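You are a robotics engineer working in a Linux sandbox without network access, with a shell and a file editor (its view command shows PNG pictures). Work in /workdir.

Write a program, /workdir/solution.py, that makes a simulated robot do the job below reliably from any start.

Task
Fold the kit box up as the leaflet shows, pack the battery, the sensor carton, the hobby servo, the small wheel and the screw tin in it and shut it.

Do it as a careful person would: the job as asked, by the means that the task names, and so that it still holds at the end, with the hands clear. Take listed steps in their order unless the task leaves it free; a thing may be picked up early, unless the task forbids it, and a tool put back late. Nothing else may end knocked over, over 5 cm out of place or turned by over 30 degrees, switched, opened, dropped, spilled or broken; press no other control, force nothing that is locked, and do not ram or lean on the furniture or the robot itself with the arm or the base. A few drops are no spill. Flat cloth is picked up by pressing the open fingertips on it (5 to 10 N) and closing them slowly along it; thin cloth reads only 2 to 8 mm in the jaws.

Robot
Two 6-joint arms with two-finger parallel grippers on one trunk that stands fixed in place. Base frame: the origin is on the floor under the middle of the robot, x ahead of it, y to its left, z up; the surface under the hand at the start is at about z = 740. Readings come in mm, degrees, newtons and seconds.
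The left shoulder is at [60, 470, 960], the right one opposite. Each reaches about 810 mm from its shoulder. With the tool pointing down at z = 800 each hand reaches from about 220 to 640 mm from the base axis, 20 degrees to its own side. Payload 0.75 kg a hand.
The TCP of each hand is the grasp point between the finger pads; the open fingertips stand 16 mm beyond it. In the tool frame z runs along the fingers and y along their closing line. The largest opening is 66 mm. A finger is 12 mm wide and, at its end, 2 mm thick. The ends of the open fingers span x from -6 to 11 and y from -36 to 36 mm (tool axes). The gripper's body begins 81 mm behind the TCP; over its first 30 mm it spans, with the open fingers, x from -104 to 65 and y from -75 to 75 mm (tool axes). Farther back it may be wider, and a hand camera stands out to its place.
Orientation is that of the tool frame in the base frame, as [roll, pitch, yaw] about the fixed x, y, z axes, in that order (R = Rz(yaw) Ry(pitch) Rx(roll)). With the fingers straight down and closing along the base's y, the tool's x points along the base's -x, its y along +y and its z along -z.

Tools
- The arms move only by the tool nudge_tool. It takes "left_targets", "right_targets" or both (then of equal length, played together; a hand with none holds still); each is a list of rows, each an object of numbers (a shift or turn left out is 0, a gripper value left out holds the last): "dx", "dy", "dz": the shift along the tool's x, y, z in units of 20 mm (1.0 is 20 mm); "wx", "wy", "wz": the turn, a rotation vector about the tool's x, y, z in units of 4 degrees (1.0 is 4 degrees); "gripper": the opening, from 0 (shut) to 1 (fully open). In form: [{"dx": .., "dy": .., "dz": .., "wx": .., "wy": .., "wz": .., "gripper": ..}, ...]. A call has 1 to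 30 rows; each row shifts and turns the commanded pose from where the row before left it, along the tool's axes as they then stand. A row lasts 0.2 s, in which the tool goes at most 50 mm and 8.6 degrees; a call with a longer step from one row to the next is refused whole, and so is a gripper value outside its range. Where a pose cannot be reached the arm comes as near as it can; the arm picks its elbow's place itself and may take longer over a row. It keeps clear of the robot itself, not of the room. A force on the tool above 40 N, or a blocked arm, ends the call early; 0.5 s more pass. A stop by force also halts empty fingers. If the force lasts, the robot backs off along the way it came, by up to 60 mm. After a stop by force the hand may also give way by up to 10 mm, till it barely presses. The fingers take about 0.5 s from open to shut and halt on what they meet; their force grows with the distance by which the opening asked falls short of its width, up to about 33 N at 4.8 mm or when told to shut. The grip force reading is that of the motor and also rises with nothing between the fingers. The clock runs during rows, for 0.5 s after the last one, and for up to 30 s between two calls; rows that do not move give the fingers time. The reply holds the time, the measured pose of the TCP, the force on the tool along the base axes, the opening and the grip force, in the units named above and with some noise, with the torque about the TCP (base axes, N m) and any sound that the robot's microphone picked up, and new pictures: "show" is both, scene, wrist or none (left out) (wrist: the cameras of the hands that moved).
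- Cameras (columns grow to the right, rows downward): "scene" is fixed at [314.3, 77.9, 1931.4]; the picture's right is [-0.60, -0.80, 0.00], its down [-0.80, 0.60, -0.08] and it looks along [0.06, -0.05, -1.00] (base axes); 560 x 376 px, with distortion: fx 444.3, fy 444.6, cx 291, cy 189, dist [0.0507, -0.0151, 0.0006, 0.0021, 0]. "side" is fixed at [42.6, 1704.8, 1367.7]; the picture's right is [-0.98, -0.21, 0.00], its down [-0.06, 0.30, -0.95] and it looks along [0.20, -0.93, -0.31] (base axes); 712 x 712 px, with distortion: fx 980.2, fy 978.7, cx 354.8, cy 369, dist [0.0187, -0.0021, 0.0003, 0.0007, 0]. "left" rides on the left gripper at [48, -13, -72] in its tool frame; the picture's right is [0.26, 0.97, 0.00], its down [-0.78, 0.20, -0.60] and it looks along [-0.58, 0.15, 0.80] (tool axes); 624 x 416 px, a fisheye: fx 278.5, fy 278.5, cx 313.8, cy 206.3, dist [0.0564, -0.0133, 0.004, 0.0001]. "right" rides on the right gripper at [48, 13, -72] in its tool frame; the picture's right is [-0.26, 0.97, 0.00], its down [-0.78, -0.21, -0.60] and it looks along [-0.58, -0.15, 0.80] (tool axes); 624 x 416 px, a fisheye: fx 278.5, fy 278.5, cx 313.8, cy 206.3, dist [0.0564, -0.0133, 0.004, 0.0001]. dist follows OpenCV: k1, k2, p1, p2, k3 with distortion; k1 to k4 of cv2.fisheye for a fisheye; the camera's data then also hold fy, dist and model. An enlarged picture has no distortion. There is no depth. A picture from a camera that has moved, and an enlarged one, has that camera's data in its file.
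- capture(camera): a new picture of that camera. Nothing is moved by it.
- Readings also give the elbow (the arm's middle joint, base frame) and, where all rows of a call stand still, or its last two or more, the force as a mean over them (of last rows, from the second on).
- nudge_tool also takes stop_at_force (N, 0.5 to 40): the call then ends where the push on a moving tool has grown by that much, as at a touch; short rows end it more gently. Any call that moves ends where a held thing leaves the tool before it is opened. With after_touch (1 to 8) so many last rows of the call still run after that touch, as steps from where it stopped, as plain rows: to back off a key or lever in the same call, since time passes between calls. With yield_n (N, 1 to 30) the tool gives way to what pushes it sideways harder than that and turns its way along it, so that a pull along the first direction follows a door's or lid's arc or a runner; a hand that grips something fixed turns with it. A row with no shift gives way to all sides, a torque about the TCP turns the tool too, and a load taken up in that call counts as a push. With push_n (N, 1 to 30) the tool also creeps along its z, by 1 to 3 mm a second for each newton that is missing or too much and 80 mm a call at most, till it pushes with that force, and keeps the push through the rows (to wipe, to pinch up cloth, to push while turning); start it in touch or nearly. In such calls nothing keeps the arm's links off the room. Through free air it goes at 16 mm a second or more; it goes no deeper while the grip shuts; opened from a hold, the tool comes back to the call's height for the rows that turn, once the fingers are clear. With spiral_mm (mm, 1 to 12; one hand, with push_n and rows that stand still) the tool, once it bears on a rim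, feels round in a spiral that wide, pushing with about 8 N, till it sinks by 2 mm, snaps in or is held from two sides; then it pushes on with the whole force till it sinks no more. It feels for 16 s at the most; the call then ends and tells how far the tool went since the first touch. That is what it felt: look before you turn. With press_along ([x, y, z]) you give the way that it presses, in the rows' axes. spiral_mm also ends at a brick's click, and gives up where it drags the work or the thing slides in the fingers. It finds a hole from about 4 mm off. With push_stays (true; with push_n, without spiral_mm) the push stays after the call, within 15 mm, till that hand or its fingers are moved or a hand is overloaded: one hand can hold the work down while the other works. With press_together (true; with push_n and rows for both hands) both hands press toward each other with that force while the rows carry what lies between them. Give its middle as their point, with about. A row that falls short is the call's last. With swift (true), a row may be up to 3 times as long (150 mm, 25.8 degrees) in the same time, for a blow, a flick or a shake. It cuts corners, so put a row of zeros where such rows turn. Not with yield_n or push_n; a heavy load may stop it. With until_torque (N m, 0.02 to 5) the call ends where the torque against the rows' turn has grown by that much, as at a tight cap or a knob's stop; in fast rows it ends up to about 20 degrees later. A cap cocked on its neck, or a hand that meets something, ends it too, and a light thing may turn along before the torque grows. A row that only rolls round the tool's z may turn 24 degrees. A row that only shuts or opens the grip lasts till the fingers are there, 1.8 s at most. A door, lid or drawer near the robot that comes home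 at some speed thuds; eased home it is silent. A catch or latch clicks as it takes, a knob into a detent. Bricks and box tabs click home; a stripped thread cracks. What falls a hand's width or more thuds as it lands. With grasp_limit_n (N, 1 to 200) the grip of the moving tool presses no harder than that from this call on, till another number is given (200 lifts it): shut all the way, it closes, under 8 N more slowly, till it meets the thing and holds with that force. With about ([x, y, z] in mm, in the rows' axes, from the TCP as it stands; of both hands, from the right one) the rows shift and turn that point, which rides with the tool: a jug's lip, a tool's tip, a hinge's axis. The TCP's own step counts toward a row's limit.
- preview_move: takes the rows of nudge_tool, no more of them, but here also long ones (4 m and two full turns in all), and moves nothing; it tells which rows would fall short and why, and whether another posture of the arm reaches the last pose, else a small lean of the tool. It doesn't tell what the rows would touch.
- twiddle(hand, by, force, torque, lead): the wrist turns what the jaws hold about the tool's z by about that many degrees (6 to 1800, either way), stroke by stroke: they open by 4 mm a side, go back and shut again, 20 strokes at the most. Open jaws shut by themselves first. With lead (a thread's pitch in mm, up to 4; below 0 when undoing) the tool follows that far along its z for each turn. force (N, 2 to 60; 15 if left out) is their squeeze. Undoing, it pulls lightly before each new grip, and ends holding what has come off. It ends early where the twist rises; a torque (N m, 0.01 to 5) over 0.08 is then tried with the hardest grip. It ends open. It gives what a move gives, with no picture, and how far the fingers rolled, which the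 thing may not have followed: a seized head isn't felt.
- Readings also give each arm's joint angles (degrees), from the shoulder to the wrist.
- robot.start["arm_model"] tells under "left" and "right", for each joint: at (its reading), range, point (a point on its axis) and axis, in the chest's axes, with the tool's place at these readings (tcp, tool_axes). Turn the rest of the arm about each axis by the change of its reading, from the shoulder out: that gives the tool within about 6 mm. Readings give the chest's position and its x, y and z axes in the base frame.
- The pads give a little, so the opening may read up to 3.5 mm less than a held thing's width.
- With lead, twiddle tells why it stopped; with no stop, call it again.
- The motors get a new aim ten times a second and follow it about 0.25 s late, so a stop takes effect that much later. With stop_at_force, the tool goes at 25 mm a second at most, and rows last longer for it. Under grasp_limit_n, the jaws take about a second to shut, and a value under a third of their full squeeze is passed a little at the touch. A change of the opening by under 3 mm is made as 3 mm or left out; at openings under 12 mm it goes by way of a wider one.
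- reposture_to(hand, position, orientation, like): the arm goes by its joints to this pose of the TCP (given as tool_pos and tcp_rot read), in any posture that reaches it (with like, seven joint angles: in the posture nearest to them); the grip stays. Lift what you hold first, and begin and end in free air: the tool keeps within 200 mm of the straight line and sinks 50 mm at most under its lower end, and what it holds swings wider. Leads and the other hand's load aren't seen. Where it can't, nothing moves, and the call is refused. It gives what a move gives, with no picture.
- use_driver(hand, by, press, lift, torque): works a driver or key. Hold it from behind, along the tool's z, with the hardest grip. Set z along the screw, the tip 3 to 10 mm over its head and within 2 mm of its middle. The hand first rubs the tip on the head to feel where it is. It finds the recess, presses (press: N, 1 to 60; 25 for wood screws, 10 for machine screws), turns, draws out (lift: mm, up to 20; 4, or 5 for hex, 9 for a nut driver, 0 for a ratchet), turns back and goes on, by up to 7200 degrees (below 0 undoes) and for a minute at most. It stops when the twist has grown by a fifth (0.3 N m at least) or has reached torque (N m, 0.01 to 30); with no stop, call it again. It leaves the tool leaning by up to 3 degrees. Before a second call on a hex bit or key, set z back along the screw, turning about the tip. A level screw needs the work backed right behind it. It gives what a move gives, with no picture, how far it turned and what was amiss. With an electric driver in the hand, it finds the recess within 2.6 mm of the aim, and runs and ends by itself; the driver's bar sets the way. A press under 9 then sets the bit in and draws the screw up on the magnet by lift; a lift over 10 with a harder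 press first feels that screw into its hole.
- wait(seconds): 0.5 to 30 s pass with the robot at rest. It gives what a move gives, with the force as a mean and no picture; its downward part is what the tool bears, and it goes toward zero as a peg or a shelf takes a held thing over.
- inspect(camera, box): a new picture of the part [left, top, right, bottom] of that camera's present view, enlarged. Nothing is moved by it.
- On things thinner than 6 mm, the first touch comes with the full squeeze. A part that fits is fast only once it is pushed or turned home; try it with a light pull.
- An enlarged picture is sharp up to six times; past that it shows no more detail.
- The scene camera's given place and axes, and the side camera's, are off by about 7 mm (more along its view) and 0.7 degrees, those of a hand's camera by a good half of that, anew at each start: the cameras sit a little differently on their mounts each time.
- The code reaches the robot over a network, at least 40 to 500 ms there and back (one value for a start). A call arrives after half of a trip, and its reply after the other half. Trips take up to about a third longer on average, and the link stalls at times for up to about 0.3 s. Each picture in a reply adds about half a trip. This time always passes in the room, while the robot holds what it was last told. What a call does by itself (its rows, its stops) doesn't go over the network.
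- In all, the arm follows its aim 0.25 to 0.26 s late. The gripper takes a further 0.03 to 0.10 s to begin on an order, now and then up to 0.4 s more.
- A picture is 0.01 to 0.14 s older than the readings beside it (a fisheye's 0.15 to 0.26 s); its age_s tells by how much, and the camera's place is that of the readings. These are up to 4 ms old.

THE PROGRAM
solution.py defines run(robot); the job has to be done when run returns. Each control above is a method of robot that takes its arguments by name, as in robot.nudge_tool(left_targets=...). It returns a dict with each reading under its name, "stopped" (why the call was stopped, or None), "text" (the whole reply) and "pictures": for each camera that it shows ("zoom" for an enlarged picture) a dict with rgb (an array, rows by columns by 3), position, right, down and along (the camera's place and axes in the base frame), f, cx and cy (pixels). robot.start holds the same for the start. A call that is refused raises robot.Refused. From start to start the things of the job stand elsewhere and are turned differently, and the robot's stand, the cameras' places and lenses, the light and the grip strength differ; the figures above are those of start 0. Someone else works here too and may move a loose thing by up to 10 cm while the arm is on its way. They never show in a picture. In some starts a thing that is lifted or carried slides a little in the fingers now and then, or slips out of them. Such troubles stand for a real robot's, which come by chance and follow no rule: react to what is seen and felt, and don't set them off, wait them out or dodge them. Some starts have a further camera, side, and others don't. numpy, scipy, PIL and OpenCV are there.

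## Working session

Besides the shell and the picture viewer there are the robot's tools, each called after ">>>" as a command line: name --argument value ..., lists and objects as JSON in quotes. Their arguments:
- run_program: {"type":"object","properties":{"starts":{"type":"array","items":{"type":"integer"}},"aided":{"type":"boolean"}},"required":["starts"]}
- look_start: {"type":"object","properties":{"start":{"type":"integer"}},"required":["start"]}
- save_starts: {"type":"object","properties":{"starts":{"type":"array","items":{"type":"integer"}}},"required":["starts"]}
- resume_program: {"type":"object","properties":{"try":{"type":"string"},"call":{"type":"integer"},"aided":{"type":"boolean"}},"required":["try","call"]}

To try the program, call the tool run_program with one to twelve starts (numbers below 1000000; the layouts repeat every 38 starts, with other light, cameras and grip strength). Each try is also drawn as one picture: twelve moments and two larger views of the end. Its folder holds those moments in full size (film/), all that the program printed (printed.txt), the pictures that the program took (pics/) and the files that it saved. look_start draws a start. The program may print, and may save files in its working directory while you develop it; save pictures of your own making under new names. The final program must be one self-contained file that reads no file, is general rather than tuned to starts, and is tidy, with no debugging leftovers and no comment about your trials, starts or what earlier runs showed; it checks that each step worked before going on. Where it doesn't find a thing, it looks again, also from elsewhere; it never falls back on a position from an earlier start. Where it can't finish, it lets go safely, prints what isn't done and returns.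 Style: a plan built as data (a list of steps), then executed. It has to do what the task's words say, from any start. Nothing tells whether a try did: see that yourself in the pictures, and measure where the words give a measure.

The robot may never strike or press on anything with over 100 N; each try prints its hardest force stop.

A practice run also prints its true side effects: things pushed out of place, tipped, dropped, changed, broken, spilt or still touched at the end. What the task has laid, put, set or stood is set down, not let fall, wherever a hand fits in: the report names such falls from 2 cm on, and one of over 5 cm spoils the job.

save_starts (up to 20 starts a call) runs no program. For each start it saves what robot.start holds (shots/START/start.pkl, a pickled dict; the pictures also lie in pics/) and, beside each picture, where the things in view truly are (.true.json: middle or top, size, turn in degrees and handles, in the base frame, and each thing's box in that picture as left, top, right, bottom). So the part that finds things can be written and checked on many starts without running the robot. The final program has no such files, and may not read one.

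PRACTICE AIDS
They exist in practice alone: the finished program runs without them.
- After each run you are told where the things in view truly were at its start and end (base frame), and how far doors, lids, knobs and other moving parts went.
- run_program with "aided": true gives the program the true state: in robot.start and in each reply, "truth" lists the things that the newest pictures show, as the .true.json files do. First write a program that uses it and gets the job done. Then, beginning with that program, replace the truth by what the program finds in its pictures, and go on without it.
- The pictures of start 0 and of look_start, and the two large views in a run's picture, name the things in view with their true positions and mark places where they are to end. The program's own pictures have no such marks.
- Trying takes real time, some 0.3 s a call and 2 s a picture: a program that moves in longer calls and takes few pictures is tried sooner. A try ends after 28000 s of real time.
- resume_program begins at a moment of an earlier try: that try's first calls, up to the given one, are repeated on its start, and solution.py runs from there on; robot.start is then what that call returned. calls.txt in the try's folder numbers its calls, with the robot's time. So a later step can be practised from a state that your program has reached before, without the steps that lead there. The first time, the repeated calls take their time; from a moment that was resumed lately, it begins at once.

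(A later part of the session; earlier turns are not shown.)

```bash
cd /workdir && ls && wc -l src/*
```

```text
__pycache__
dev
pics
runs
shots
solution.py
src
start0
tmp
    62 src/a_geom.py
   287 src/b_arm.py
   185 src/c_cam.py
   204 src/d_box.py
   169 src/e_track.py
   131 src/f_items.py
   292 src/g_paths.py
   720 src/h_job.py
  2050 total
```

```bash
cd /workdir && cat src/h_job.py
```

```text
# ---------------------------------------------------------------- the job

NEAR, MIDDLE, FAR = 1, 0, -1
FRONT, BACK = -1, 1
WORK_ROOM = mirrored([(60, -228), (162, -140), (162, 200), (138, 315), (75, 382)])


def distance_to(points, hull):
    """How far points lie outside the convex hull of other points, seen from above."""
    hull = cv2.convexHull(np.float32(hull)[:, :2].copy())
    return -np.array([cv2.pointPolygonTest(hull, (float(p[0]), float(p[1])), True) for p in points])


def footprint(box):
    return box.point(np.vstack(box.outlines()))


def between(box, at, n):
    """The box at n + 1 even steps from where it is to another place."""
    way = np.r_[at[:2] - box.at[:2], wrap(at[2] - box.at[2])]
    return [box.moved(box.at + t * way) for t in np.linspace(0, 1, n + 1)]


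class Job:
    """The steps. Each begins by looking at how things stand, so that it can be done again after a mishap."""

    def __init__(self, robot):
        self.hands = Hands(robot)
        self.items = {item.name: item for item in make_items()}
        self.box = Box(0, 0, 0)
        self.holds = {}                        # where a hand is pinning the box down
        self.scene = None                      # the scene camera's corrected place and axes
        self.seen = {'table': False, 'yellow': False}      # which cells of TOP have shown these colours
        self.stand = None                      # the corners of the leaflet's stand
        self.furniture = []
        self.near = 1                          # the sign of the box's x on the robot's side
        self.front, self.rear = self.hands.arms
        self.edge = -np.inf                    # the x of the table's edge
        self.window = {}                       # the range of x in which each side of the box can be worked on

    # -- moving and looking

    def move(self, arm, ways, height=None, **options):
        """Plays ways with one hand, braced by the other if that holds the box; with a height, travels there first."""
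        ways = ways if isinstance(ways, list) else [ways]
        self.holds.pop(arm, None)
        if height is not None:
            if not arm.fits(arm.route(ways[0], height) + ways[1:]):
                ways = [arm.eased(way) for way in ways]
            ways = arm.route(ways[0], height) + ways[1:]
        options.setdefault('brace', next(iter(self.holds), None) if any(w.push[:2].any() for w in ways) else None)
        self.hands.move({arm: ways}, **options)

    def view(self, arm, way=None, height=110):
        """A picture from a hand's camera, taken at a way."""
        if way is None:
            reply = self.hands.call('capture', camera=arm.name)
        else:
            self.move(arm, arm.eased(Way(way.p, way.R, OPENING, dwell=1)), height, show='wrist')
            reply = self.hands.reply
        return View(reply['pictures'][arm.name]).ride_on(arm, self.edge)

    def vantage(self, y, z=130, tilt=20, camera=None):
        """A way from which a hand at one end of the box looks along it."""
        return Way(self.box.point(0, y, z), lean(self.box, (0, np.sign(y)), tilt, camera or (0, np.sign(y))))

    def look(self, arm, way=None, creases=(), folds=None, height=110):
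        """Finds the box and the angles of some creases anew; returns how well the best of the folds fits."""
        box, share, score = locate(self.box, self.view(arm, way, height), creases, folds)
        if share < .42:
            raise Failed('the box is not where it was')
        self.box.at, self.box.fold = box.at, box.fold
        return score

    def gauge(self, arm, name, angles, ways, others=()):
        """Measures a crease from the first of these ways that shows it well."""
        for way in ways:
            if self.look(arm, way, (name, *others), [{name: a} for a in angles], 80) >= 8:
                return self.box.fold[name]
        raise Failed('a panel cannot be made out')

    def overview(self):
        """Takes both hands aside for a picture from the scene camera."""
        self.holds.clear()
        for arm in self.hands.arms:
            self.hands.swing(arm, vec(150, arm.side * 230, 1030), aim(-Z, -Y * arm.side), arm.home)
        view = View(self.hands.call('capture', camera='scene')['pictures']['scene'])
        view.p, view.R = self.scene or (view.p, view.R)
        return view

    def hold(self, arm, at, R, force=22):
        """Pins the box down at a point with the shut fingertips."""
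        if self.holds.get(arm) == at:
            return
        p, beside = self.box.point(at), arm in self.holds and abs(self.holds[arm][1] - at[1]) < 30
        R = arm.eased(Way(p, arm.eased(Way(p + Z * 60, R)).R)).R
        self.move(arm, [touching(p + Z * (18 if beside else 60), R), touching(p + Z * 6, R, step=25),
                        touching(p, R, force, step=1.5)], 20 if beside else 100, grasp_limit_n=200)
        if abs(arm.tip()[2] - arm.goal[0][2]) > 7:
            raise Failed('the %s hand did not land on the box' % arm.name)
        self.holds[arm] = at

    def hold_floor(self, arm, y, x=0, force=22):
        end = FRONT if arm is self.front else BACK
        self.hold(arm, (x, y, CARD), lean(self.box, (0, end), 26 if y > END else 20, (0, -end)), force)

    def let_go(self):
        """Opens what is gripped and lifts both hands clear."""
        self.holds.clear()
        for arm in self.hands.arms:
            for _ in range(2):
                p, R = arm.pose()
                grip = min(OPENING, arm.width + 14) if arm.width > 1.5 else 0
                try:
                    if p[2] < TABLE + 140:
                        self.move(arm, [Way(p + Z, R, grip, step=.5, dwell=2), Way(p + Z * 30, R, step=8),
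                                        arm.eased(Way(vec(*p[:2], TABLE + 150), R))])
                    break
                except Failed:
                    continue

    def find_again(self):
        """Looks for the box all over the table."""
        if self.scene is None:
            return
        view = self.overview()
        box = self.box.moved(self.box.at)
        if find_box(view, box, box.at[2] + np.arange(-40, 41, 2.)) > .4 and np.linalg.norm(box.at - self.box.at) > 14:
            self.box.at = box.at

    # -- finding things

    def survey(self):
        """Finds the blank, calibrates both arms against it, and finds the things."""
        for arm in self.hands.arms:
            arm.forget()
        scene = self.overview()
        if find_box(scene, self.box, np.arange(0, 360, 2.)) < .45:
            raise Failed('the blank is not in sight')
        self.calibrate()
        fit_view(scene, self.box, (8, 5, 3, 2), (8, .8))
        self.scene = scene.p, scene.R
        self.near = 1 if cosd(self.box.at[2]) < 0 else -1
        self.front, self.rear = self.hands.arms[::self.near]
        self.search(list(self.items.values()), scene)
        self.lay_out()

    def lay_out(self):
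        """Notes the furniture, and where a hand fits between the box and the robot's body or the stand."""
        table = self.seen['table']
        self.furniture = [solid(c) for c in (self.stand, find_bin(self.seen['yellow'] & ~table)) if c is not None]
        for arm in self.hands.arms:
            arm.furniture = [BODY] + self.furniture
        self.edge = TOP[0][0] + 10 * (np.flatnonzero(table[:55].sum(1) < 16).max(initial=0) + 1)
        stand = np.inf if self.stand is None else self.stand[:, 0].min()
        for which, body, apart in ((NEAR, 388, 135), (MIDDLE, 355, 135), (FAR, 345, 166)):
            least = max(body, self.edge + 56)
            self.window[which] = least, max(least + 22, min(410, stand - apart))

    def calibrate(self):
        hands, box, sights = self.hands, self.box, []
        middle = vec(385, np.clip(box.point(0, 83, 0)[1], -40, 40), TABLE)
        for arm in hands.arms:
            hands.swing(arm, vec(330, arm.side * 250, 960), aim(-Z, -X), arm.home)
        for x, y, z, turn, ahead, aside in ((-10, 130, 190, -20, 0, 0), (30, 150, 110, -80, -10, 0),
                                            (-40, 190, 70, -80, 0, -15), (-60, 170, 90, -20, 15, -10),
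                                            (20, 170, 70, 40, -15, 5), (-20, 150, 90, 80, 0, 5)):
            hands.move({arm: Way(middle + vec(x, arm.side * y, z),
                                 aim(vec(sind(ahead), arm.side * sind(aside), -1), rot(Z * arm.side * turn) @ -X),
                                 OPENING, dwell=1) for arm in hands.arms}, show='wrist')
            first = not sights
            for arm in hands.arms:
                view = View(hands.reply['pictures'][arm.name]).ride_on(arm)
                if first:
                    arm.mount = fit_mount([view])
                tried = []
                for shift in ((0, 0), (25, 0), (-25, 0), (0, 25), (0, -25))[:5 if first else 1]:
                    view.place()
                    view.p = view.p + (*shift, 0)
                    tried.append(fit_view(view, box, (30, 20, 12, 6, 3, 2), (15, 4)))
                sights.append(max(tried, key=lambda sight: sight.count))
            if first:
                calibrate(box, sights)
        for arm in hands.arms:
            arm.mount = fit_mount([sight.view for sight in sights if sight.view.arm is arm])
        seen = [sight for sight in sights if sight.count >= 35]
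        if len(seen) < len(sights) - 2 or calibrate(box, seen) > 1.3:
            raise Failed('the pictures of the blank do not agree')

    def search(self, items, scene):
        """Looks for things all over the table: with the scene camera, then with the hands' from several places."""
        def scour(view):
            for item in items:
                at, score = item.find(view, *TOP)
                if score > max(item.score, item.sure):
                    item.at, item.score = at, score
            plan = Plan(view, *TOP, 10., 0)
            self.seen = {colour: cells | (plan.maps[colour] > .6) for colour, cells in self.seen.items()}
            if self.stand is None:
                self.stand = find_stand(view)

        for item in items:
            item.score = 0.
        scour(scene)
        for x, y, turn in ((300, 380, 0), (330, 300, 60), (400, 420, -50), (400, 200, 0)):
            ways = {arm: Way(vec(x, arm.side * y, 990), aim(-Z, rot(Z * arm.side * turn) @ -X), OPENING, dwell=1)
                    for arm in self.hands.arms}
            self.hands.move({arm: arm.route(way, 150) for arm, way in ways.items()}, show='wrist')
            for arm in self.hands.arms:
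                scour(View(self.hands.reply['pictures'][arm.name]).ride_on(arm))
            if all(item.score for item in items):
                return

    def nearest(self, p):
        return self.hands.left if p[1] > 0 else self.hands.right

    def facing(self, arm, item, height, turn):
        """A way from which a hand looks at a thing: over it, or as much nearer the shoulder as is needed."""
        inward = arm.inward(item.at)
        R = aim(-Z, rot(Z * turn) @ inward)
        for back in range(0, 400, 20):
            p = vec(*item.at[:2], TABLE + height) + inward * back
            if arm.span(p) < 545 and room(self.furniture, p, R, OPENING) > 2 * BERTH:
                break
        return Way(p, R)

    def spot(self, item):
        """Looks closely at where a thing was, and all over the table if it is not there."""
        for _ in range(2):
            if item.at is not None:
                arm = self.nearest(item.at)
                for height, turn in ((110, 0), (190, 60)):
                    view = self.view(arm, self.facing(arm, item, height, turn))
                    at, score = item.find(view, item.at[:2] - 160, item.at[:2] + 160)
                    if score > max(.6, item.sure):
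                        item.at = at
                        return
            self.search([item], self.overview())
        raise Failed('the %s is not in sight' % item.name)

    # -- handling things

    def others(self, item):
        return [other for other in self.items.values() if other is not item and other.at is not None]

    def around(self, item):
        """The other things and the box's standing panels, as solids."""
        panels = [self.box.point(outline) for outline in self.box.outlines() if outline[:, 2].max() > 12]
        return ([solid(other.top()) for other in self.others(item)]
                + [solid(np.vstack([panel + d for d in np.r_[np.eye(3), -np.eye(3)] * CARD])) for panel in panels])

    def free_places(self, item, arm, keep_out, margin):
        """Bare places in the open for a thing, within easy reach and outside some outlines; the nearest first."""
        bare = cv2.erode(np.uint8(self.seen['table']), np.ones((2 * int((item.radius + 10) / 10) + 1,) * 2, np.uint8))
        places = np.argwhere(bare) * 10. + TOP[0]
        places = np.c_[places, np.full(len(places), TABLE)]
        places = places[(np.abs(arm.span(places) - 380) < 170) & (places[:, 1] * arm.side > 0)]
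        ring = np.array([rot(Z * a) @ vec(120, 0, 112) for a in range(0, 360, 8)])
        places = places[gap(arm.furniture, places[:, None] + ring).min(1) > BERTH + 8]
        for outline, apart in [(other.top(), 26) for other in self.others(item)] + [(o, margin) for o in keep_out]:
            places = places[distance_to(places, outline) > item.radius + apart]
        if not len(places):
            raise Failed('there is no room for the ' + item.name)
        return places[np.linalg.norm(places[:, :2] - item.at[:2], axis=1).argsort()]

    def stays(self, item, arm, way):
        """Looks at a thing from close above it; returns whether it lies about as it was last seen."""
        was = item.at
        at, score = item.find(self.view(arm, way, 65), was[:2] - 150, was[:2] + 150)
        if score < max(.6, item.sure):
            raise Failed('the %s is no longer where it was' % item.name)
        item.at = at
        return np.linalg.norm((at - was)[:2]) < 14 and abs(wrap(at[2] - was[2], 180)) < 15

    def plan_rake(self, item, arm):
        """Where a thing can be drawn to, and tool axes with which the hand gets at its top."""
        p, around = item.top_point(), self.around(item)
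        outlines = [other.top() for other in self.others(item)] + [footprint(self.box)]
        outlines += [] if self.stand is None else [self.stand]

        def freedom(to):
            gaps = [distance_to(np.linspace(p, to, 8), outline) for outline in outlines]
            return min(min(0, d[1:].min() - min(d[0], item.radius + 5)) * 8 for d in gaps) - np.linalg.norm(to - p)

        places = self.free_places(item, arm, [footprint(self.box)], 45)[:300] + Z * THICK
        to = max(places[np.linalg.norm(places - p, axis=1) > 25], key=freedom)
        for berth in (BERTH, 2):
            for tilt, swing, turn in lattice((0, 12, 22, 31, 39), (0, 30, -30), (0, 40, -40, 80, -80)):
                toward = rot(Z * swing) @ arm.inward(p)
                R = aim(-Z * cosd(tilt) - toward * sind(tilt), rot(Z * turn) @ toward)
< truncated lines 293-419 >
...nt, -180 if box.fold['front'] < 20 else -35, force=10)
            self.hold(self.rear, (0, 285, CARD), lean(box, (0, 1), 8, (0, 1)), 10)
            rows = 2 + int(np.linalg.norm(vec(*(goal - box.at)[:2], 4 * wrap(goal[2] - box.at[2]))) / 9)
            sweep, paths = between(box, goal, rows), {}
            for arm in self.hands.arms:
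                p, R = arm.goal
                P = [b.point(box.local(p)) for b in sweep]
                along = unit(P[-1] - P[0])
                force = 10.5 + 3.5 * along @ arm.inward(p)
                paths[arm] = [arm.eased(Way(a, b.R @ box.R.T @ R, push=force * (.45 * along - Z))) for a, b in zip(P, sweep)]
                paths[arm][-1].dwell = 2
                paths[arm].append(Way(P[-1], paths[arm][-1].R, push=-force * Z, dwell=1))
            box.at = goal.copy()
            self.hands.move(paths)
        raise Failed('the box does not follow the hands')

    def pinch(self, arm, cut, width, rest, turn):
        self.move(arm, pinch_ways(cut, width, rest, turn)[0], 60, step=15)
        u, z = cut.finger(arm, -1)
        if abs(z - CARD) > 7:
            raise Failed('the finger did not land beside the crease')
        self.move(arm, pinch_ways(cut, width, rest, turn, -u)[1], step=15, grasp_limit_n=12 if rest < 3 else 10)
        arm.nudge = arm.nudge + Z * (CARD - z)

    def fold_panel(self, arm, pin, name, crease, pitches, size, most, press, least, ears=()):
        """Starts a panel's crease by pinching, then bends it to most, until it stays at least at an angle."""
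        box, pinched = self.box, False
        for _ in range(8):
            cut = Cut(box, *crease, pitches[0])
            ways = [cut.way(u, 105, 0, 0) for u in ((8, -55) if box.fold[name] < 50 else (-55, 8))]
            for way in ways:
                way.p = way.p + cut.camera * 20
            angle = self.gauge(arm, name, np.arange(0, 125, 4.), ways, ears if box.fold[name] > 50 else ())
            if angle >= least:
                return
            self.hold_floor(self.front if arm is self.rear else self.rear, *pin)
            pinched = angle < (16 if pinched else 28)
            if pinched:
                self.pinch(arm, Cut(box, *crease, pitches[0]), size[0], max(0, angle), 32)
                box.fold[name] += 9
                continue
            cut = Cut(box, *crease, pitches[1])
            bend, back = bend_ways(cut, *size, angle, most - 3 * bool(press), press)
            self.move(arm, bend, 70)
            for _ in range(4):
                short = most - cut.bent(arm)
                if short < 1.5:
                    break
                last = bend[-1]
                last.p, last.step, last.dwell = last.p + cut.v(*polar(min(short, 8) * .66, most + 90)), 2, 3
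                self.move(arm, last)
            self.hands.call('wait', seconds=6)
            self.move(arm, back)
            box.fold.update({name: KEEPS * most, **{ear: -40 for ear in ears}})
        raise Failed('the crease does not keep its fold')

    def fold_side(self, which):
        s = which * self.near
        self.box.loose = [('side', s)]
        self.slide(50, which, -50)
        self.fold_panel(self.front, (52, -32 * s), ('side', s), ((s * SIDE, -50), (s, 0), (0, -1)),
                        (12, 12) if which == NEAR else (15, 18), (51.7, 186), 153, 8, 84,
                        (('front ear', s), ('back ear', s)))

    def fold_wing(self, which):
        s = which * self.near
        self.box.loose = [('wing', s)]
        self.slide(140, which, 282)
        self.fold_panel(self.rear, (164, -44 * s), ('wing', s), ((s * WING, 282), (s, 0), (0, 1)),
                        (12, 14) if which == NEAR else (4, 16), (44.4, 169), 160, 2, 94)

    def fold_flap(self):
        self.box.loose = ['flap']
        self.slide(140, MIDDLE, LID_END)
        self.fold_panel(self.rear, (162, 0), 'flap', ((0, LID_END), (0, 1), (self.near, 0)),
                        (0, 0), (43.4, 163), 112, 0, 52)

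    def fold_ear(self, end, which):
        box, s = self.box, which * self.near
        name = ('front ear' if end == FRONT else 'back ear', s)
        arm, holder, pin = (self.front, self.rear, 60) if end == FRONT else (self.rear, self.front, -35)
        box.loose = [name]
        self.slide(50, which, end * 120)
        for _ in range(3):
            ways = [self.vantage(end * 150), self.vantage(end * 190, 150)]
            angle = self.gauge(arm, name, np.arange(-72, 116, 5.), ways, [('side', s)] if end == FRONT else ())
            if angle > 80:
                return
            self.hold_floor(holder, pin)
            bend, back = ear_ways(box, s, end, angle)
            self.move(arm, bend, 80, step=20)
            self.hands.call('wait', seconds=5)
            self.move(arm, back, step=20)
            box.fold[name] = 87
        raise Failed('the ear does not stay in')

    def square_sides(self, y=-55, ears=(('front ear', 1), ('front ear', -1))):
        """Sets both sides upright, so that the inner wall will pass between them."""
        sides, height = (('side', 1), ('side', -1)), 75 if self.box.fold['front'] < 20 else 130
        for _ in range(3):
            self.look(self.front, self.vantage(-150), (*sides, *ears), height=130)
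            leaning = [s for _, s in sides if self.box.fold['side', s] < 87]
            if not leaning:
                return
            self.hold_floor(self.rear, y + 110)
            for s in leaning:
                self.move(self.front, square_ways(Cut(self.box, (s * SIDE, y), (s, 0), (0, -1), 15)), height, step=20)
                self.box.fold['side', s] = 90

    def front_cut(self, y=END):
        return Cut(self.box, (0, -y), (0, -1), (self.near, 0))

    def gauge_front(self):
        """Measures the front wall's angle and the sum of the two creases above it."""
        self.box.loose = ['front']
        if self.box.fold['front'] < 20:
            self.gauge(self.front, 'inner', np.arange(0, 50, 4.), [self.front_cut().way(70, 110, 0, 0)], ['front'])
        else:
            folds = [{'front': a, 'top': .2 * b + b * b / 800, 'inner': .8 * b - b * b / 800}
                     for a in range(20, 92, 5) for b in range(10, 181, 10)]
            self.look(self.front, self.front_cut().way(60, 130, 0, 0), ('front', 'inner'), folds, 130)
        fold = self.box.fold
        return fold['front'], fold['top'] + fold['inner']

    def raise_front(self):
        for _ in range(6):
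            front, over = self.gauge_front()
            if front > 30:
                return
            self.hold_floor(self.rear, 74)
            if over < 9:
                self.pinch(self.front, self.front_cut(ROLL), 50.1, max(0, over), 40)
                self.box.fold['inner'] = 14
            else:
                self.move(self.front, raise_ways(self.front_cut(), 50 * sind(over) + 109 * sind(front)), 60, step=20)
                self.box.fold.update(front=46, top=4, inner=15)
        raise Failed('the front wall does not stay up')

    def press_wall(self, y):
        """The rear hand presses on the top of the double wall."""
        box, arm = self.box, self.rear
        p = box.point(self.near * 75, y, HIGH + 2)
        R = arm.eased(Way(p + Z * 25, lean(box, (0, 1), 22, (0, -1)))).R
        self.move(arm, [Way(p + Z * 25, R, 0), Way(p + Z * 8, R, step=8, dwell=1),
                        Way(p, R, push=box.R @ vec(0, -2, -14), step=1.5),
                        Way(p - Z, R, push=box.R @ vec(0, -3, -27), step=.5, dwell=5)], 80)
        self.move(arm, [Way(p + Z * 3, R, step=1), Way(p + Z * 25, R, step=10), self.vantage(100, 130, 20, (0, -1))])

    def lock_front(self):
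        """Rolls the inner wall over the ears, clamps it and works it up and down until its tabs click into the floor."""
        box, arm, clicks = self.box, self.front, self.hands.clicks
        if box.fold['top'] + box.fold['inner'] > 55:
            self.square_sides(-25, ())
        front, over = self.gauge_front()
        self.hold_floor(self.rear, 74)
        cut = Cut(box, (-self.near * 45, -END), (0, -1), (self.near, 0))
        box.fold.update(front=52, top=35, inner=65)
        roll = roll_ways(cut, front, over) if front < 80 else [cut.way(-3.3, z, 0, 0, grip=40) for z in (75, 16)]
        self.move(arm, roll + [clamp_way(cut, -4, 16)], 130, step=15, grasp_limit_n=200)
        for tilt in (10, 16):
            if arm.width > 11.5:
                z = arm.tip()[2] - TABLE
                self.move(arm, [clamp_way(cut, tilt, z + 1, 4), clamp_way(cut, -4, z - 1)])
        for shift in (3, 0, 6):
            if self.hands.clicks < clicks + 2 and arm.width < 11.5:
                self.press_wall(box.local(arm.tip())[1] + shift)
        p, R = arm.pose()
        self.move(arm, [Way(p, R, 45, dwell=2), Way(p + Z * 70, R)], step=15)
        if self.hands.clicks < clicks + 2 and front < 80:
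            raise Failed('the tabs did not click')
        box.fold.update({'front': 90, 'top': 82, 'inner': 98, ('side', 1): 90, ('side', -1): 90,
                         ('front ear', 1): 90, ('front ear', -1): 90})
        box.loose = []
        self.look(arm, self.vantage(-150))

    def slot(self, item, arm):
        """Where a thing goes in the box, and the tool axes for setting it there."""
        away, left, across = item.slot
        camera = (0, -self.near * arm.side) if across else (self.near, 0)
        return self.box.point(-self.near * away, 4.5 - self.near * left, CARD), lean(self.box, (0, 0), 0, camera)

    def pack(self, name):
        """One hand puts a thing in its place while the other watches the box."""
        item = self.items[name]
        if item.at is None:
            self.spot(item)
        for arm in self.hands.arms:
            if arm is not self.nearest(item.at) or arm in self.holds:
                self.look(arm, self.vantage(300 if arm is self.rear else -260, 150, 10))
        self.spot(item)
        if np.all(np.abs(self.box.local(item.grip_point())[:2]) < SIDE - 12):
            return
        arm, offset = self.grasp(item)

        def slot_now():
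            self.look(self.rear if arm is self.front else self.front)
            return self.slot(item, arm)

        self.carry(item, arm, offset, *self.slot(item, arm), slot_now)

    def gauge_lid(self):
        """Measures the back wall's and the lid's angles."""
        if self.box.fold['back'] < 25:
            folds = [{'back': a * 2 / 3, 'lid': a / 3} for a in np.arange(0, 40, 1.5)]
            self.look(self.rear, self.vantage(340, 150, 10), ['back'], folds)
        else:
            folds = [{'back': a, 'lid': b} for a in range(10, 91, 5) for b in range(0, 91, 3)]
            self.look(self.front, self.vantage(-200, 200), ['back', 'lid'], folds, 220)
        return self.box.fold['back'], self.box.fold['lid']

    def shut(self):
        """Brings the back wall and the lid over, tucks the flap in behind the front wall and presses the lid home."""
        box, front, rear = self.box, self.front, self.rear

        def hold_wall():
            self.hold(front, (0, -90, HIGH), lean(box, (0, -1), 35, (0, 1)), 24)

        rest = self.gauge_lid()
        for _ in range(2):
            if sum(rest) < 4:
                hold_wall()
                grasp, lift, back = loosen_ways(box, self.near)
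                self.move(rear, grasp, 80, grasp_limit_n=10)
                self.move(rear, lift)
                self.hands.call('wait', seconds=6)
                self.move(rear, back)
                box.fold.update(back=4, lid=2)
                rest = self.gauge_lid()
        hold_wall()
        over, down = lid_ways(box, self.near, rest)
        box.fold.update(back=55, lid=35)
        self.move(rear, over, 110, step=20)

        tuck, (p, R) = tuck_ways(box, self.near, box.fold['flap']), front.pose()
        self.move(front, [Way(p + Z, R, step=.5), Way(p + box.R @ vec(0, -14, 6), R, step=6),
                          Way(box.point(0, -135, 85), R), Way(box.point(0, -150, 95), tuck[0].R)], step=20)
        self.move(rear, down)
        self.move(front, tuck, step=15)
        (p, R), (q, S) = front.pose(), rear.pose()
        self.hands.move({rear: Way(q + box.R @ vec(0, -3, -11), S, push=box.R @ vec(0, -5, -8), step=2, dwell=2),
                         front: [Way(p, R, push=front.push, dwell=3), Way(p + box.R @ vec(0, -16, 3), R, step=3)]})

        p, R = box.point(0, -58, HIGH), lean(box, (0, -1), 15, (self.near, 0))
        self.move(front, [Way(box.point(0, -100, 100), R), Way(p + Z * 44, R), Way(p + Z * 24, R, step=10),
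                          Way(p, R, push=-3 * Z, step=4, dwell=2)], step=15)
        for force in (7, 11, 16):
            if front.tip()[2] - p[2] > 1:
                self.move(front, Way(p, R, push=-force * Z, dwell=3))
        if front.tip()[2] - p[2] > 10:
            raise Failed('the flap is not behind the front wall')
        self.hands.call('wait', seconds=8)
        q, S = rear.pose()
        self.move(rear, [Way(q + box.R @ vec(0, 4, 4), S, step=2), Way(q + box.R @ vec(0, 30, 80), S, step=15),
                         self.vantage(250, 150)])
        box.fold.update(back=90, lid=89, flap=90)
        if self.gauge_lid()[1] < 84:
            raise Failed('the lid does not stay down')


PLAN = [('find the blank and the things', Job.survey),
        ('make room around the blank', Job.clear),
        ('fold up the far side', Job.fold_side, FAR),
        ('fold up the near side', Job.fold_side, NEAR),
        ('fold in the near front ear', Job.fold_ear, FRONT, NEAR),
        ('fold in the far front ear', Job.fold_ear, FRONT, FAR),
        ('set the sides upright', Job.square_sides),
        ('fold up the front wall', Job.raise_front),
        ('fold down the inner wall', Job.lock_front),
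        ('fold in the far back ear', Job.fold_ear, BACK, FAR),
        ('fold in the near back ear', Job.fold_ear, BACK, NEAR),
        ('fold up the near wing', Job.fold_wing, NEAR),
        ('fold up the far wing', Job.fold_wing, FAR),
        ('fold up the flap', Job.fold_flap),
        ('slide the box between the hands', Job.slide, 10, MIDDLE, 0),
        *[('pack the ' + item.name, Job.pack, item.name) for item in make_items()],
        ('shut the lid', Job.shut)]
TRIES = 4


def attempt(job, label, step, *arguments):
    """Does one step; after a mishap, lets go, finds the box again and tries anew."""
    for tried in range(TRIES):
        try:
            if tried:
                job.find_again()
            step(job, *arguments)
            job.box.loose = []
            return True
        except (Failed, job.hands.robot.Refused) as trouble:
            print('Trouble trying to %s: %s' % (label, trouble))
            job.let_go()
    return False


def run(robot):
    job = Job(robot)
    for done, step in enumerate(PLAN):
        if not attempt(job, *step):
            print('Not done: ' + '; '.join(label for label, *_ in PLAN[done:]))
            return
    job.let_go()
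    print('The box is folded, packed and shut.')
```

```bash
cd /workdir && sed -n 285,425p src/h_job.py
```

```text
            return min(min(0, d[1:].min() - min(d[0], item.radius + 5)) * 8 for d in gaps) - np.linalg.norm(to - p)

        places = self.free_places(item, arm, [footprint(self.box)], 45)[:300] + Z * THICK
        to = max(places[np.linalg.norm(places - p, axis=1) > 25], key=freedom)
        for berth in (BERTH, 2):
            for tilt, swing, turn in lattice((0, 12, 22, 31, 39), (0, 30, -30), (0, 40, -40, 80, -80)):
                toward = rot(Z * swing) @ arm.inward(p)
                R = aim(-Z * cosd(tilt) - toward * sind(tilt), rot(Z * turn) @ toward)
                first, *ways = sum(rake_ways(p, to, R), [])
                if (all(arm.easy(way.p, way.R) and room(around, way.p, way.R, 0) > 5 for way in [first] + ways)
                        and room(arm.furniture, first.p, R, OPENING) > berth
                        and arm.fits(arm.route(first, 100) + ways, berth)):
                    return to, R
        raise Failed('the %s is out of reach' % item.name)

    def rake(self, item, arm):
        """Draws a thing that an upright hand cannot take into the open, with the fingertips on its top."""
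        to, R = self.plan_rake(item, arm)
        if self.stays(item, arm, rake_ways(item.top_point(), to, R)[0][0]):
            land, drag = rake_ways(item.top_point(), to, R)
            self.move(arm, land)
            if abs(arm.tip()[2] - land[-1].p[2]) > 8:
                raise Failed('the fingertips did not land on the ' + item.name)
            self.move(arm, drag)
            item.at[:2] = to[:2]
            self.spot(item)

    def grip_axes(self, item, arm):
        """Tool axes for taking a thing from above, with as much room as may be; None if there is none."""
        p, inward, around = item.grip_point(), arm.inward(item.at), self.around(item)
        first, step = (rot(Z * item.at[2]) @ X, 180) if item.period else (inward, 30)
        options = [aim(-Z, rot(Z * turn) @ first) for turn in range(0, 360, step)]
        options = [(min(12, room(around, p, R, item.opening)), R) for R in options if R[:, 0] @ inward > -.88
                   and min(room(arm.furniture, p + Z * h, R, OPENING) for h in (0, 30, 60)) > BERTH]
        options = [(space + 4 * R[:, 0] @ inward, R) for space, R in options if space > 3]
        return max(options, key=lambda option: option[0])[1] if options and arm.span(p) < 590 else None

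    def grasp(self, item):
        """Takes a thing that was just seen; returns the hand and the thing's middle on its underside in tool axes."""
        for _ in range(7):
            arm, yaw = self.nearest(item.at), item.at[2]
            R = self.grip_axes(item, arm)
            if R is None:
                self.rake(item, arm)
            elif self.stays(item, arm, Way(vec(*item.at[:2], TABLE + 65), R)):
                break
        else:
            raise Failed('the hand does not get at the ' + item.name)
        R = rot(Z * wrap(item.at[2] - yaw, 180)) @ R
        p = item.grip_point()
        self.move(arm, [Way(p + Z * 30, R, item.opening), Way(p, R, step=8)], step=20)
        if arm.tip()[2] - p[2] > 6:
            raise Failed('the hand met something at the ' + item.name)
        self.move(arm, Way(p, R, 0, dwell=5), grasp_limit_n=25)
        if abs(arm.width + 1.5 - item.width) > 5:
            raise Failed('the %s is not properly in the fingers' % item.name)
        return arm, R.T @ (vec(*item.at[:2], TABLE) - p)

    def carry_ways(self, item, arm, p1, R1):
        """Ways that keep a gripped thing low, rise only to pass over the box, and go round the furniture."""
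        p0, R0 = arm.pose()
        for corner in [p0] + [vec(min(p0[0], x), *p0[1:]) for x in self.box.at[0] + vec(70, 0)]:
            path = np.r_[np.linspace(p0, corner, 3)[:-1], np.linspace(corner, p1, 9)]
            turns = np.r_[0, 0, np.linspace(0, arm.heading(p1, R1) - arm.heading(corner, R0), 9)]
            path[:, 2] = TABLE + np.interp(distance_to(path, footprint(self.box)) - item.radius, (25, 90), (HIGH + 23, 36))
            ways = [Way(p0 + Z * 12, R0, step=6)] + [arm.eased(Way(p, rot(Z * a) @ R0)) for p, a in zip(path, turns)]
            apart = gap(self.furniture, path)
            if apart.min() >= min(apart[0] - 2, item.radius + BERTH) and arm.fits(ways, BERTH):
                break
        return ways

    def carry(self, item, arm, offset, to, R, before_setting_down=None):
        """Carries a gripped thing to a place and sets it down there."""
        (p0, R0), p1 = arm.pose(), to - R @ offset
        ways = self.carry_ways(item, arm, p1, R)
        try:
            self.move(arm, ways, step=25, laden=True)
            if before_setting_down:
                to, R = before_setting_down()
                p1 = to - R @ offset
            self.move(arm, [arm.eased(Way(vec(*p1[:2], ways[-1].p[2]), R)), Way(p1 + Z * 10, R, step=12),
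                            Way(p1 - Z, R, push=-3 * Z, step=3)], laden=True)
            if abs(arm.width + 1.5 - item.width) > 6:
                raise Failed('the %s slipped from the fingers' % item.name)
            if np.linalg.norm((arm.tip() - p1)[:2]) > 12 or arm.tip()[2] - p1[2] > THICK + 6:
                raise Failed('the %s does not go down to its place' % item.name)
        except Failed:
            item.at[:2] = arm.tip()[:2]
            if arm.width > item.width / 2:
                self.move(arm, [Way(p0 + Z * 30, R0), Way(p0, R0, step=5)], HIGH + 23)
                item.at[:2] = p0[:2]
            raise
        p = vec(*p1[:2], max(p1[2], arm.tip()[2] - 2))
        self.move(arm, [Way(p, R, min(OPENING, item.width + 10), dwell=3), Way(p + Z * 25, R, step=8),
                        arm.eased(Way(vec(*p[:2], TABLE + 95), R))], step=20)
        item.at = vec(*to[:2], item.at[2] + rotvec(R @ R0.T)[2])

    # -- the steps

    def work_place(self, y, which):
        return vec(self.window[which][1] - 12, self.near * y, 90 + 90 * self.near)

    def clear(self):
        """Moves the things that lie where the blank and the fingers will pass."""
        sweep = between(self.box, self.work_place(50, FAR), 4)
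        places = [self.box.moved(self.work_place(50, which)) for which in (FAR, NEAR)]
        keep_out = [np.vstack([footprint(box) for box in sweep]),
                    np.vstack([box.point(np.c_[WORK_ROOM, np.zeros(len(WORK_ROOM))]) for box in places])]

        def in_the_way(item):
            return any(distance_to([item.at], outline)[0] < item.radius + 4 for outline in keep_out)

        for item in self.items.values():
            if item.at is not None and in_the_way(item):
                self.spot(item)
                if in_the_way(item):
                    arm, offset = self.grasp(item)
                    self.carry(item, arm, offset, self.free_places(item, arm, keep_out, 20)[0], arm.goal[1])

    def slide(self, y, which, focus):
        """Drags the box square to the robot and its floor to this y, with room for a hand at one side of the focus."""
        box, goal, (least, most) = self.box, self.work_place(y, which), self.window[which]

        def lies_well():
            return (least < box.point(0, focus, 0)[0] < most and abs(box.at[1] - goal[1]) < 20
                    and abs(wrap(goal[2] - box.at[2])) < 6)

        if lies_well():
            return
        for _ in range(5):
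            self.look(self.rear, self.vantage(250, 150, 10))
            if lies_well():
                return
            self.holds.clear()
            self.hold_floor(self.front, -180 if box.fold['front'] < 20 else -35, force=10)
            self.hold(self.rear, (0, 285, CARD), lean(box, (0, 1), 8, (0, 1)), 10)
            rows = 2 + int(np.linalg.norm(vec(*(goal - box.at)[:2], 4 * wrap(goal[2] - box.at[2]))) / 9)
            sweep, paths = between(box, goal, rows), {}
            for arm in self.hands.arms:
                p, R = arm.goal
                P = [b.point(box.local(p)) for b in sweep]
```

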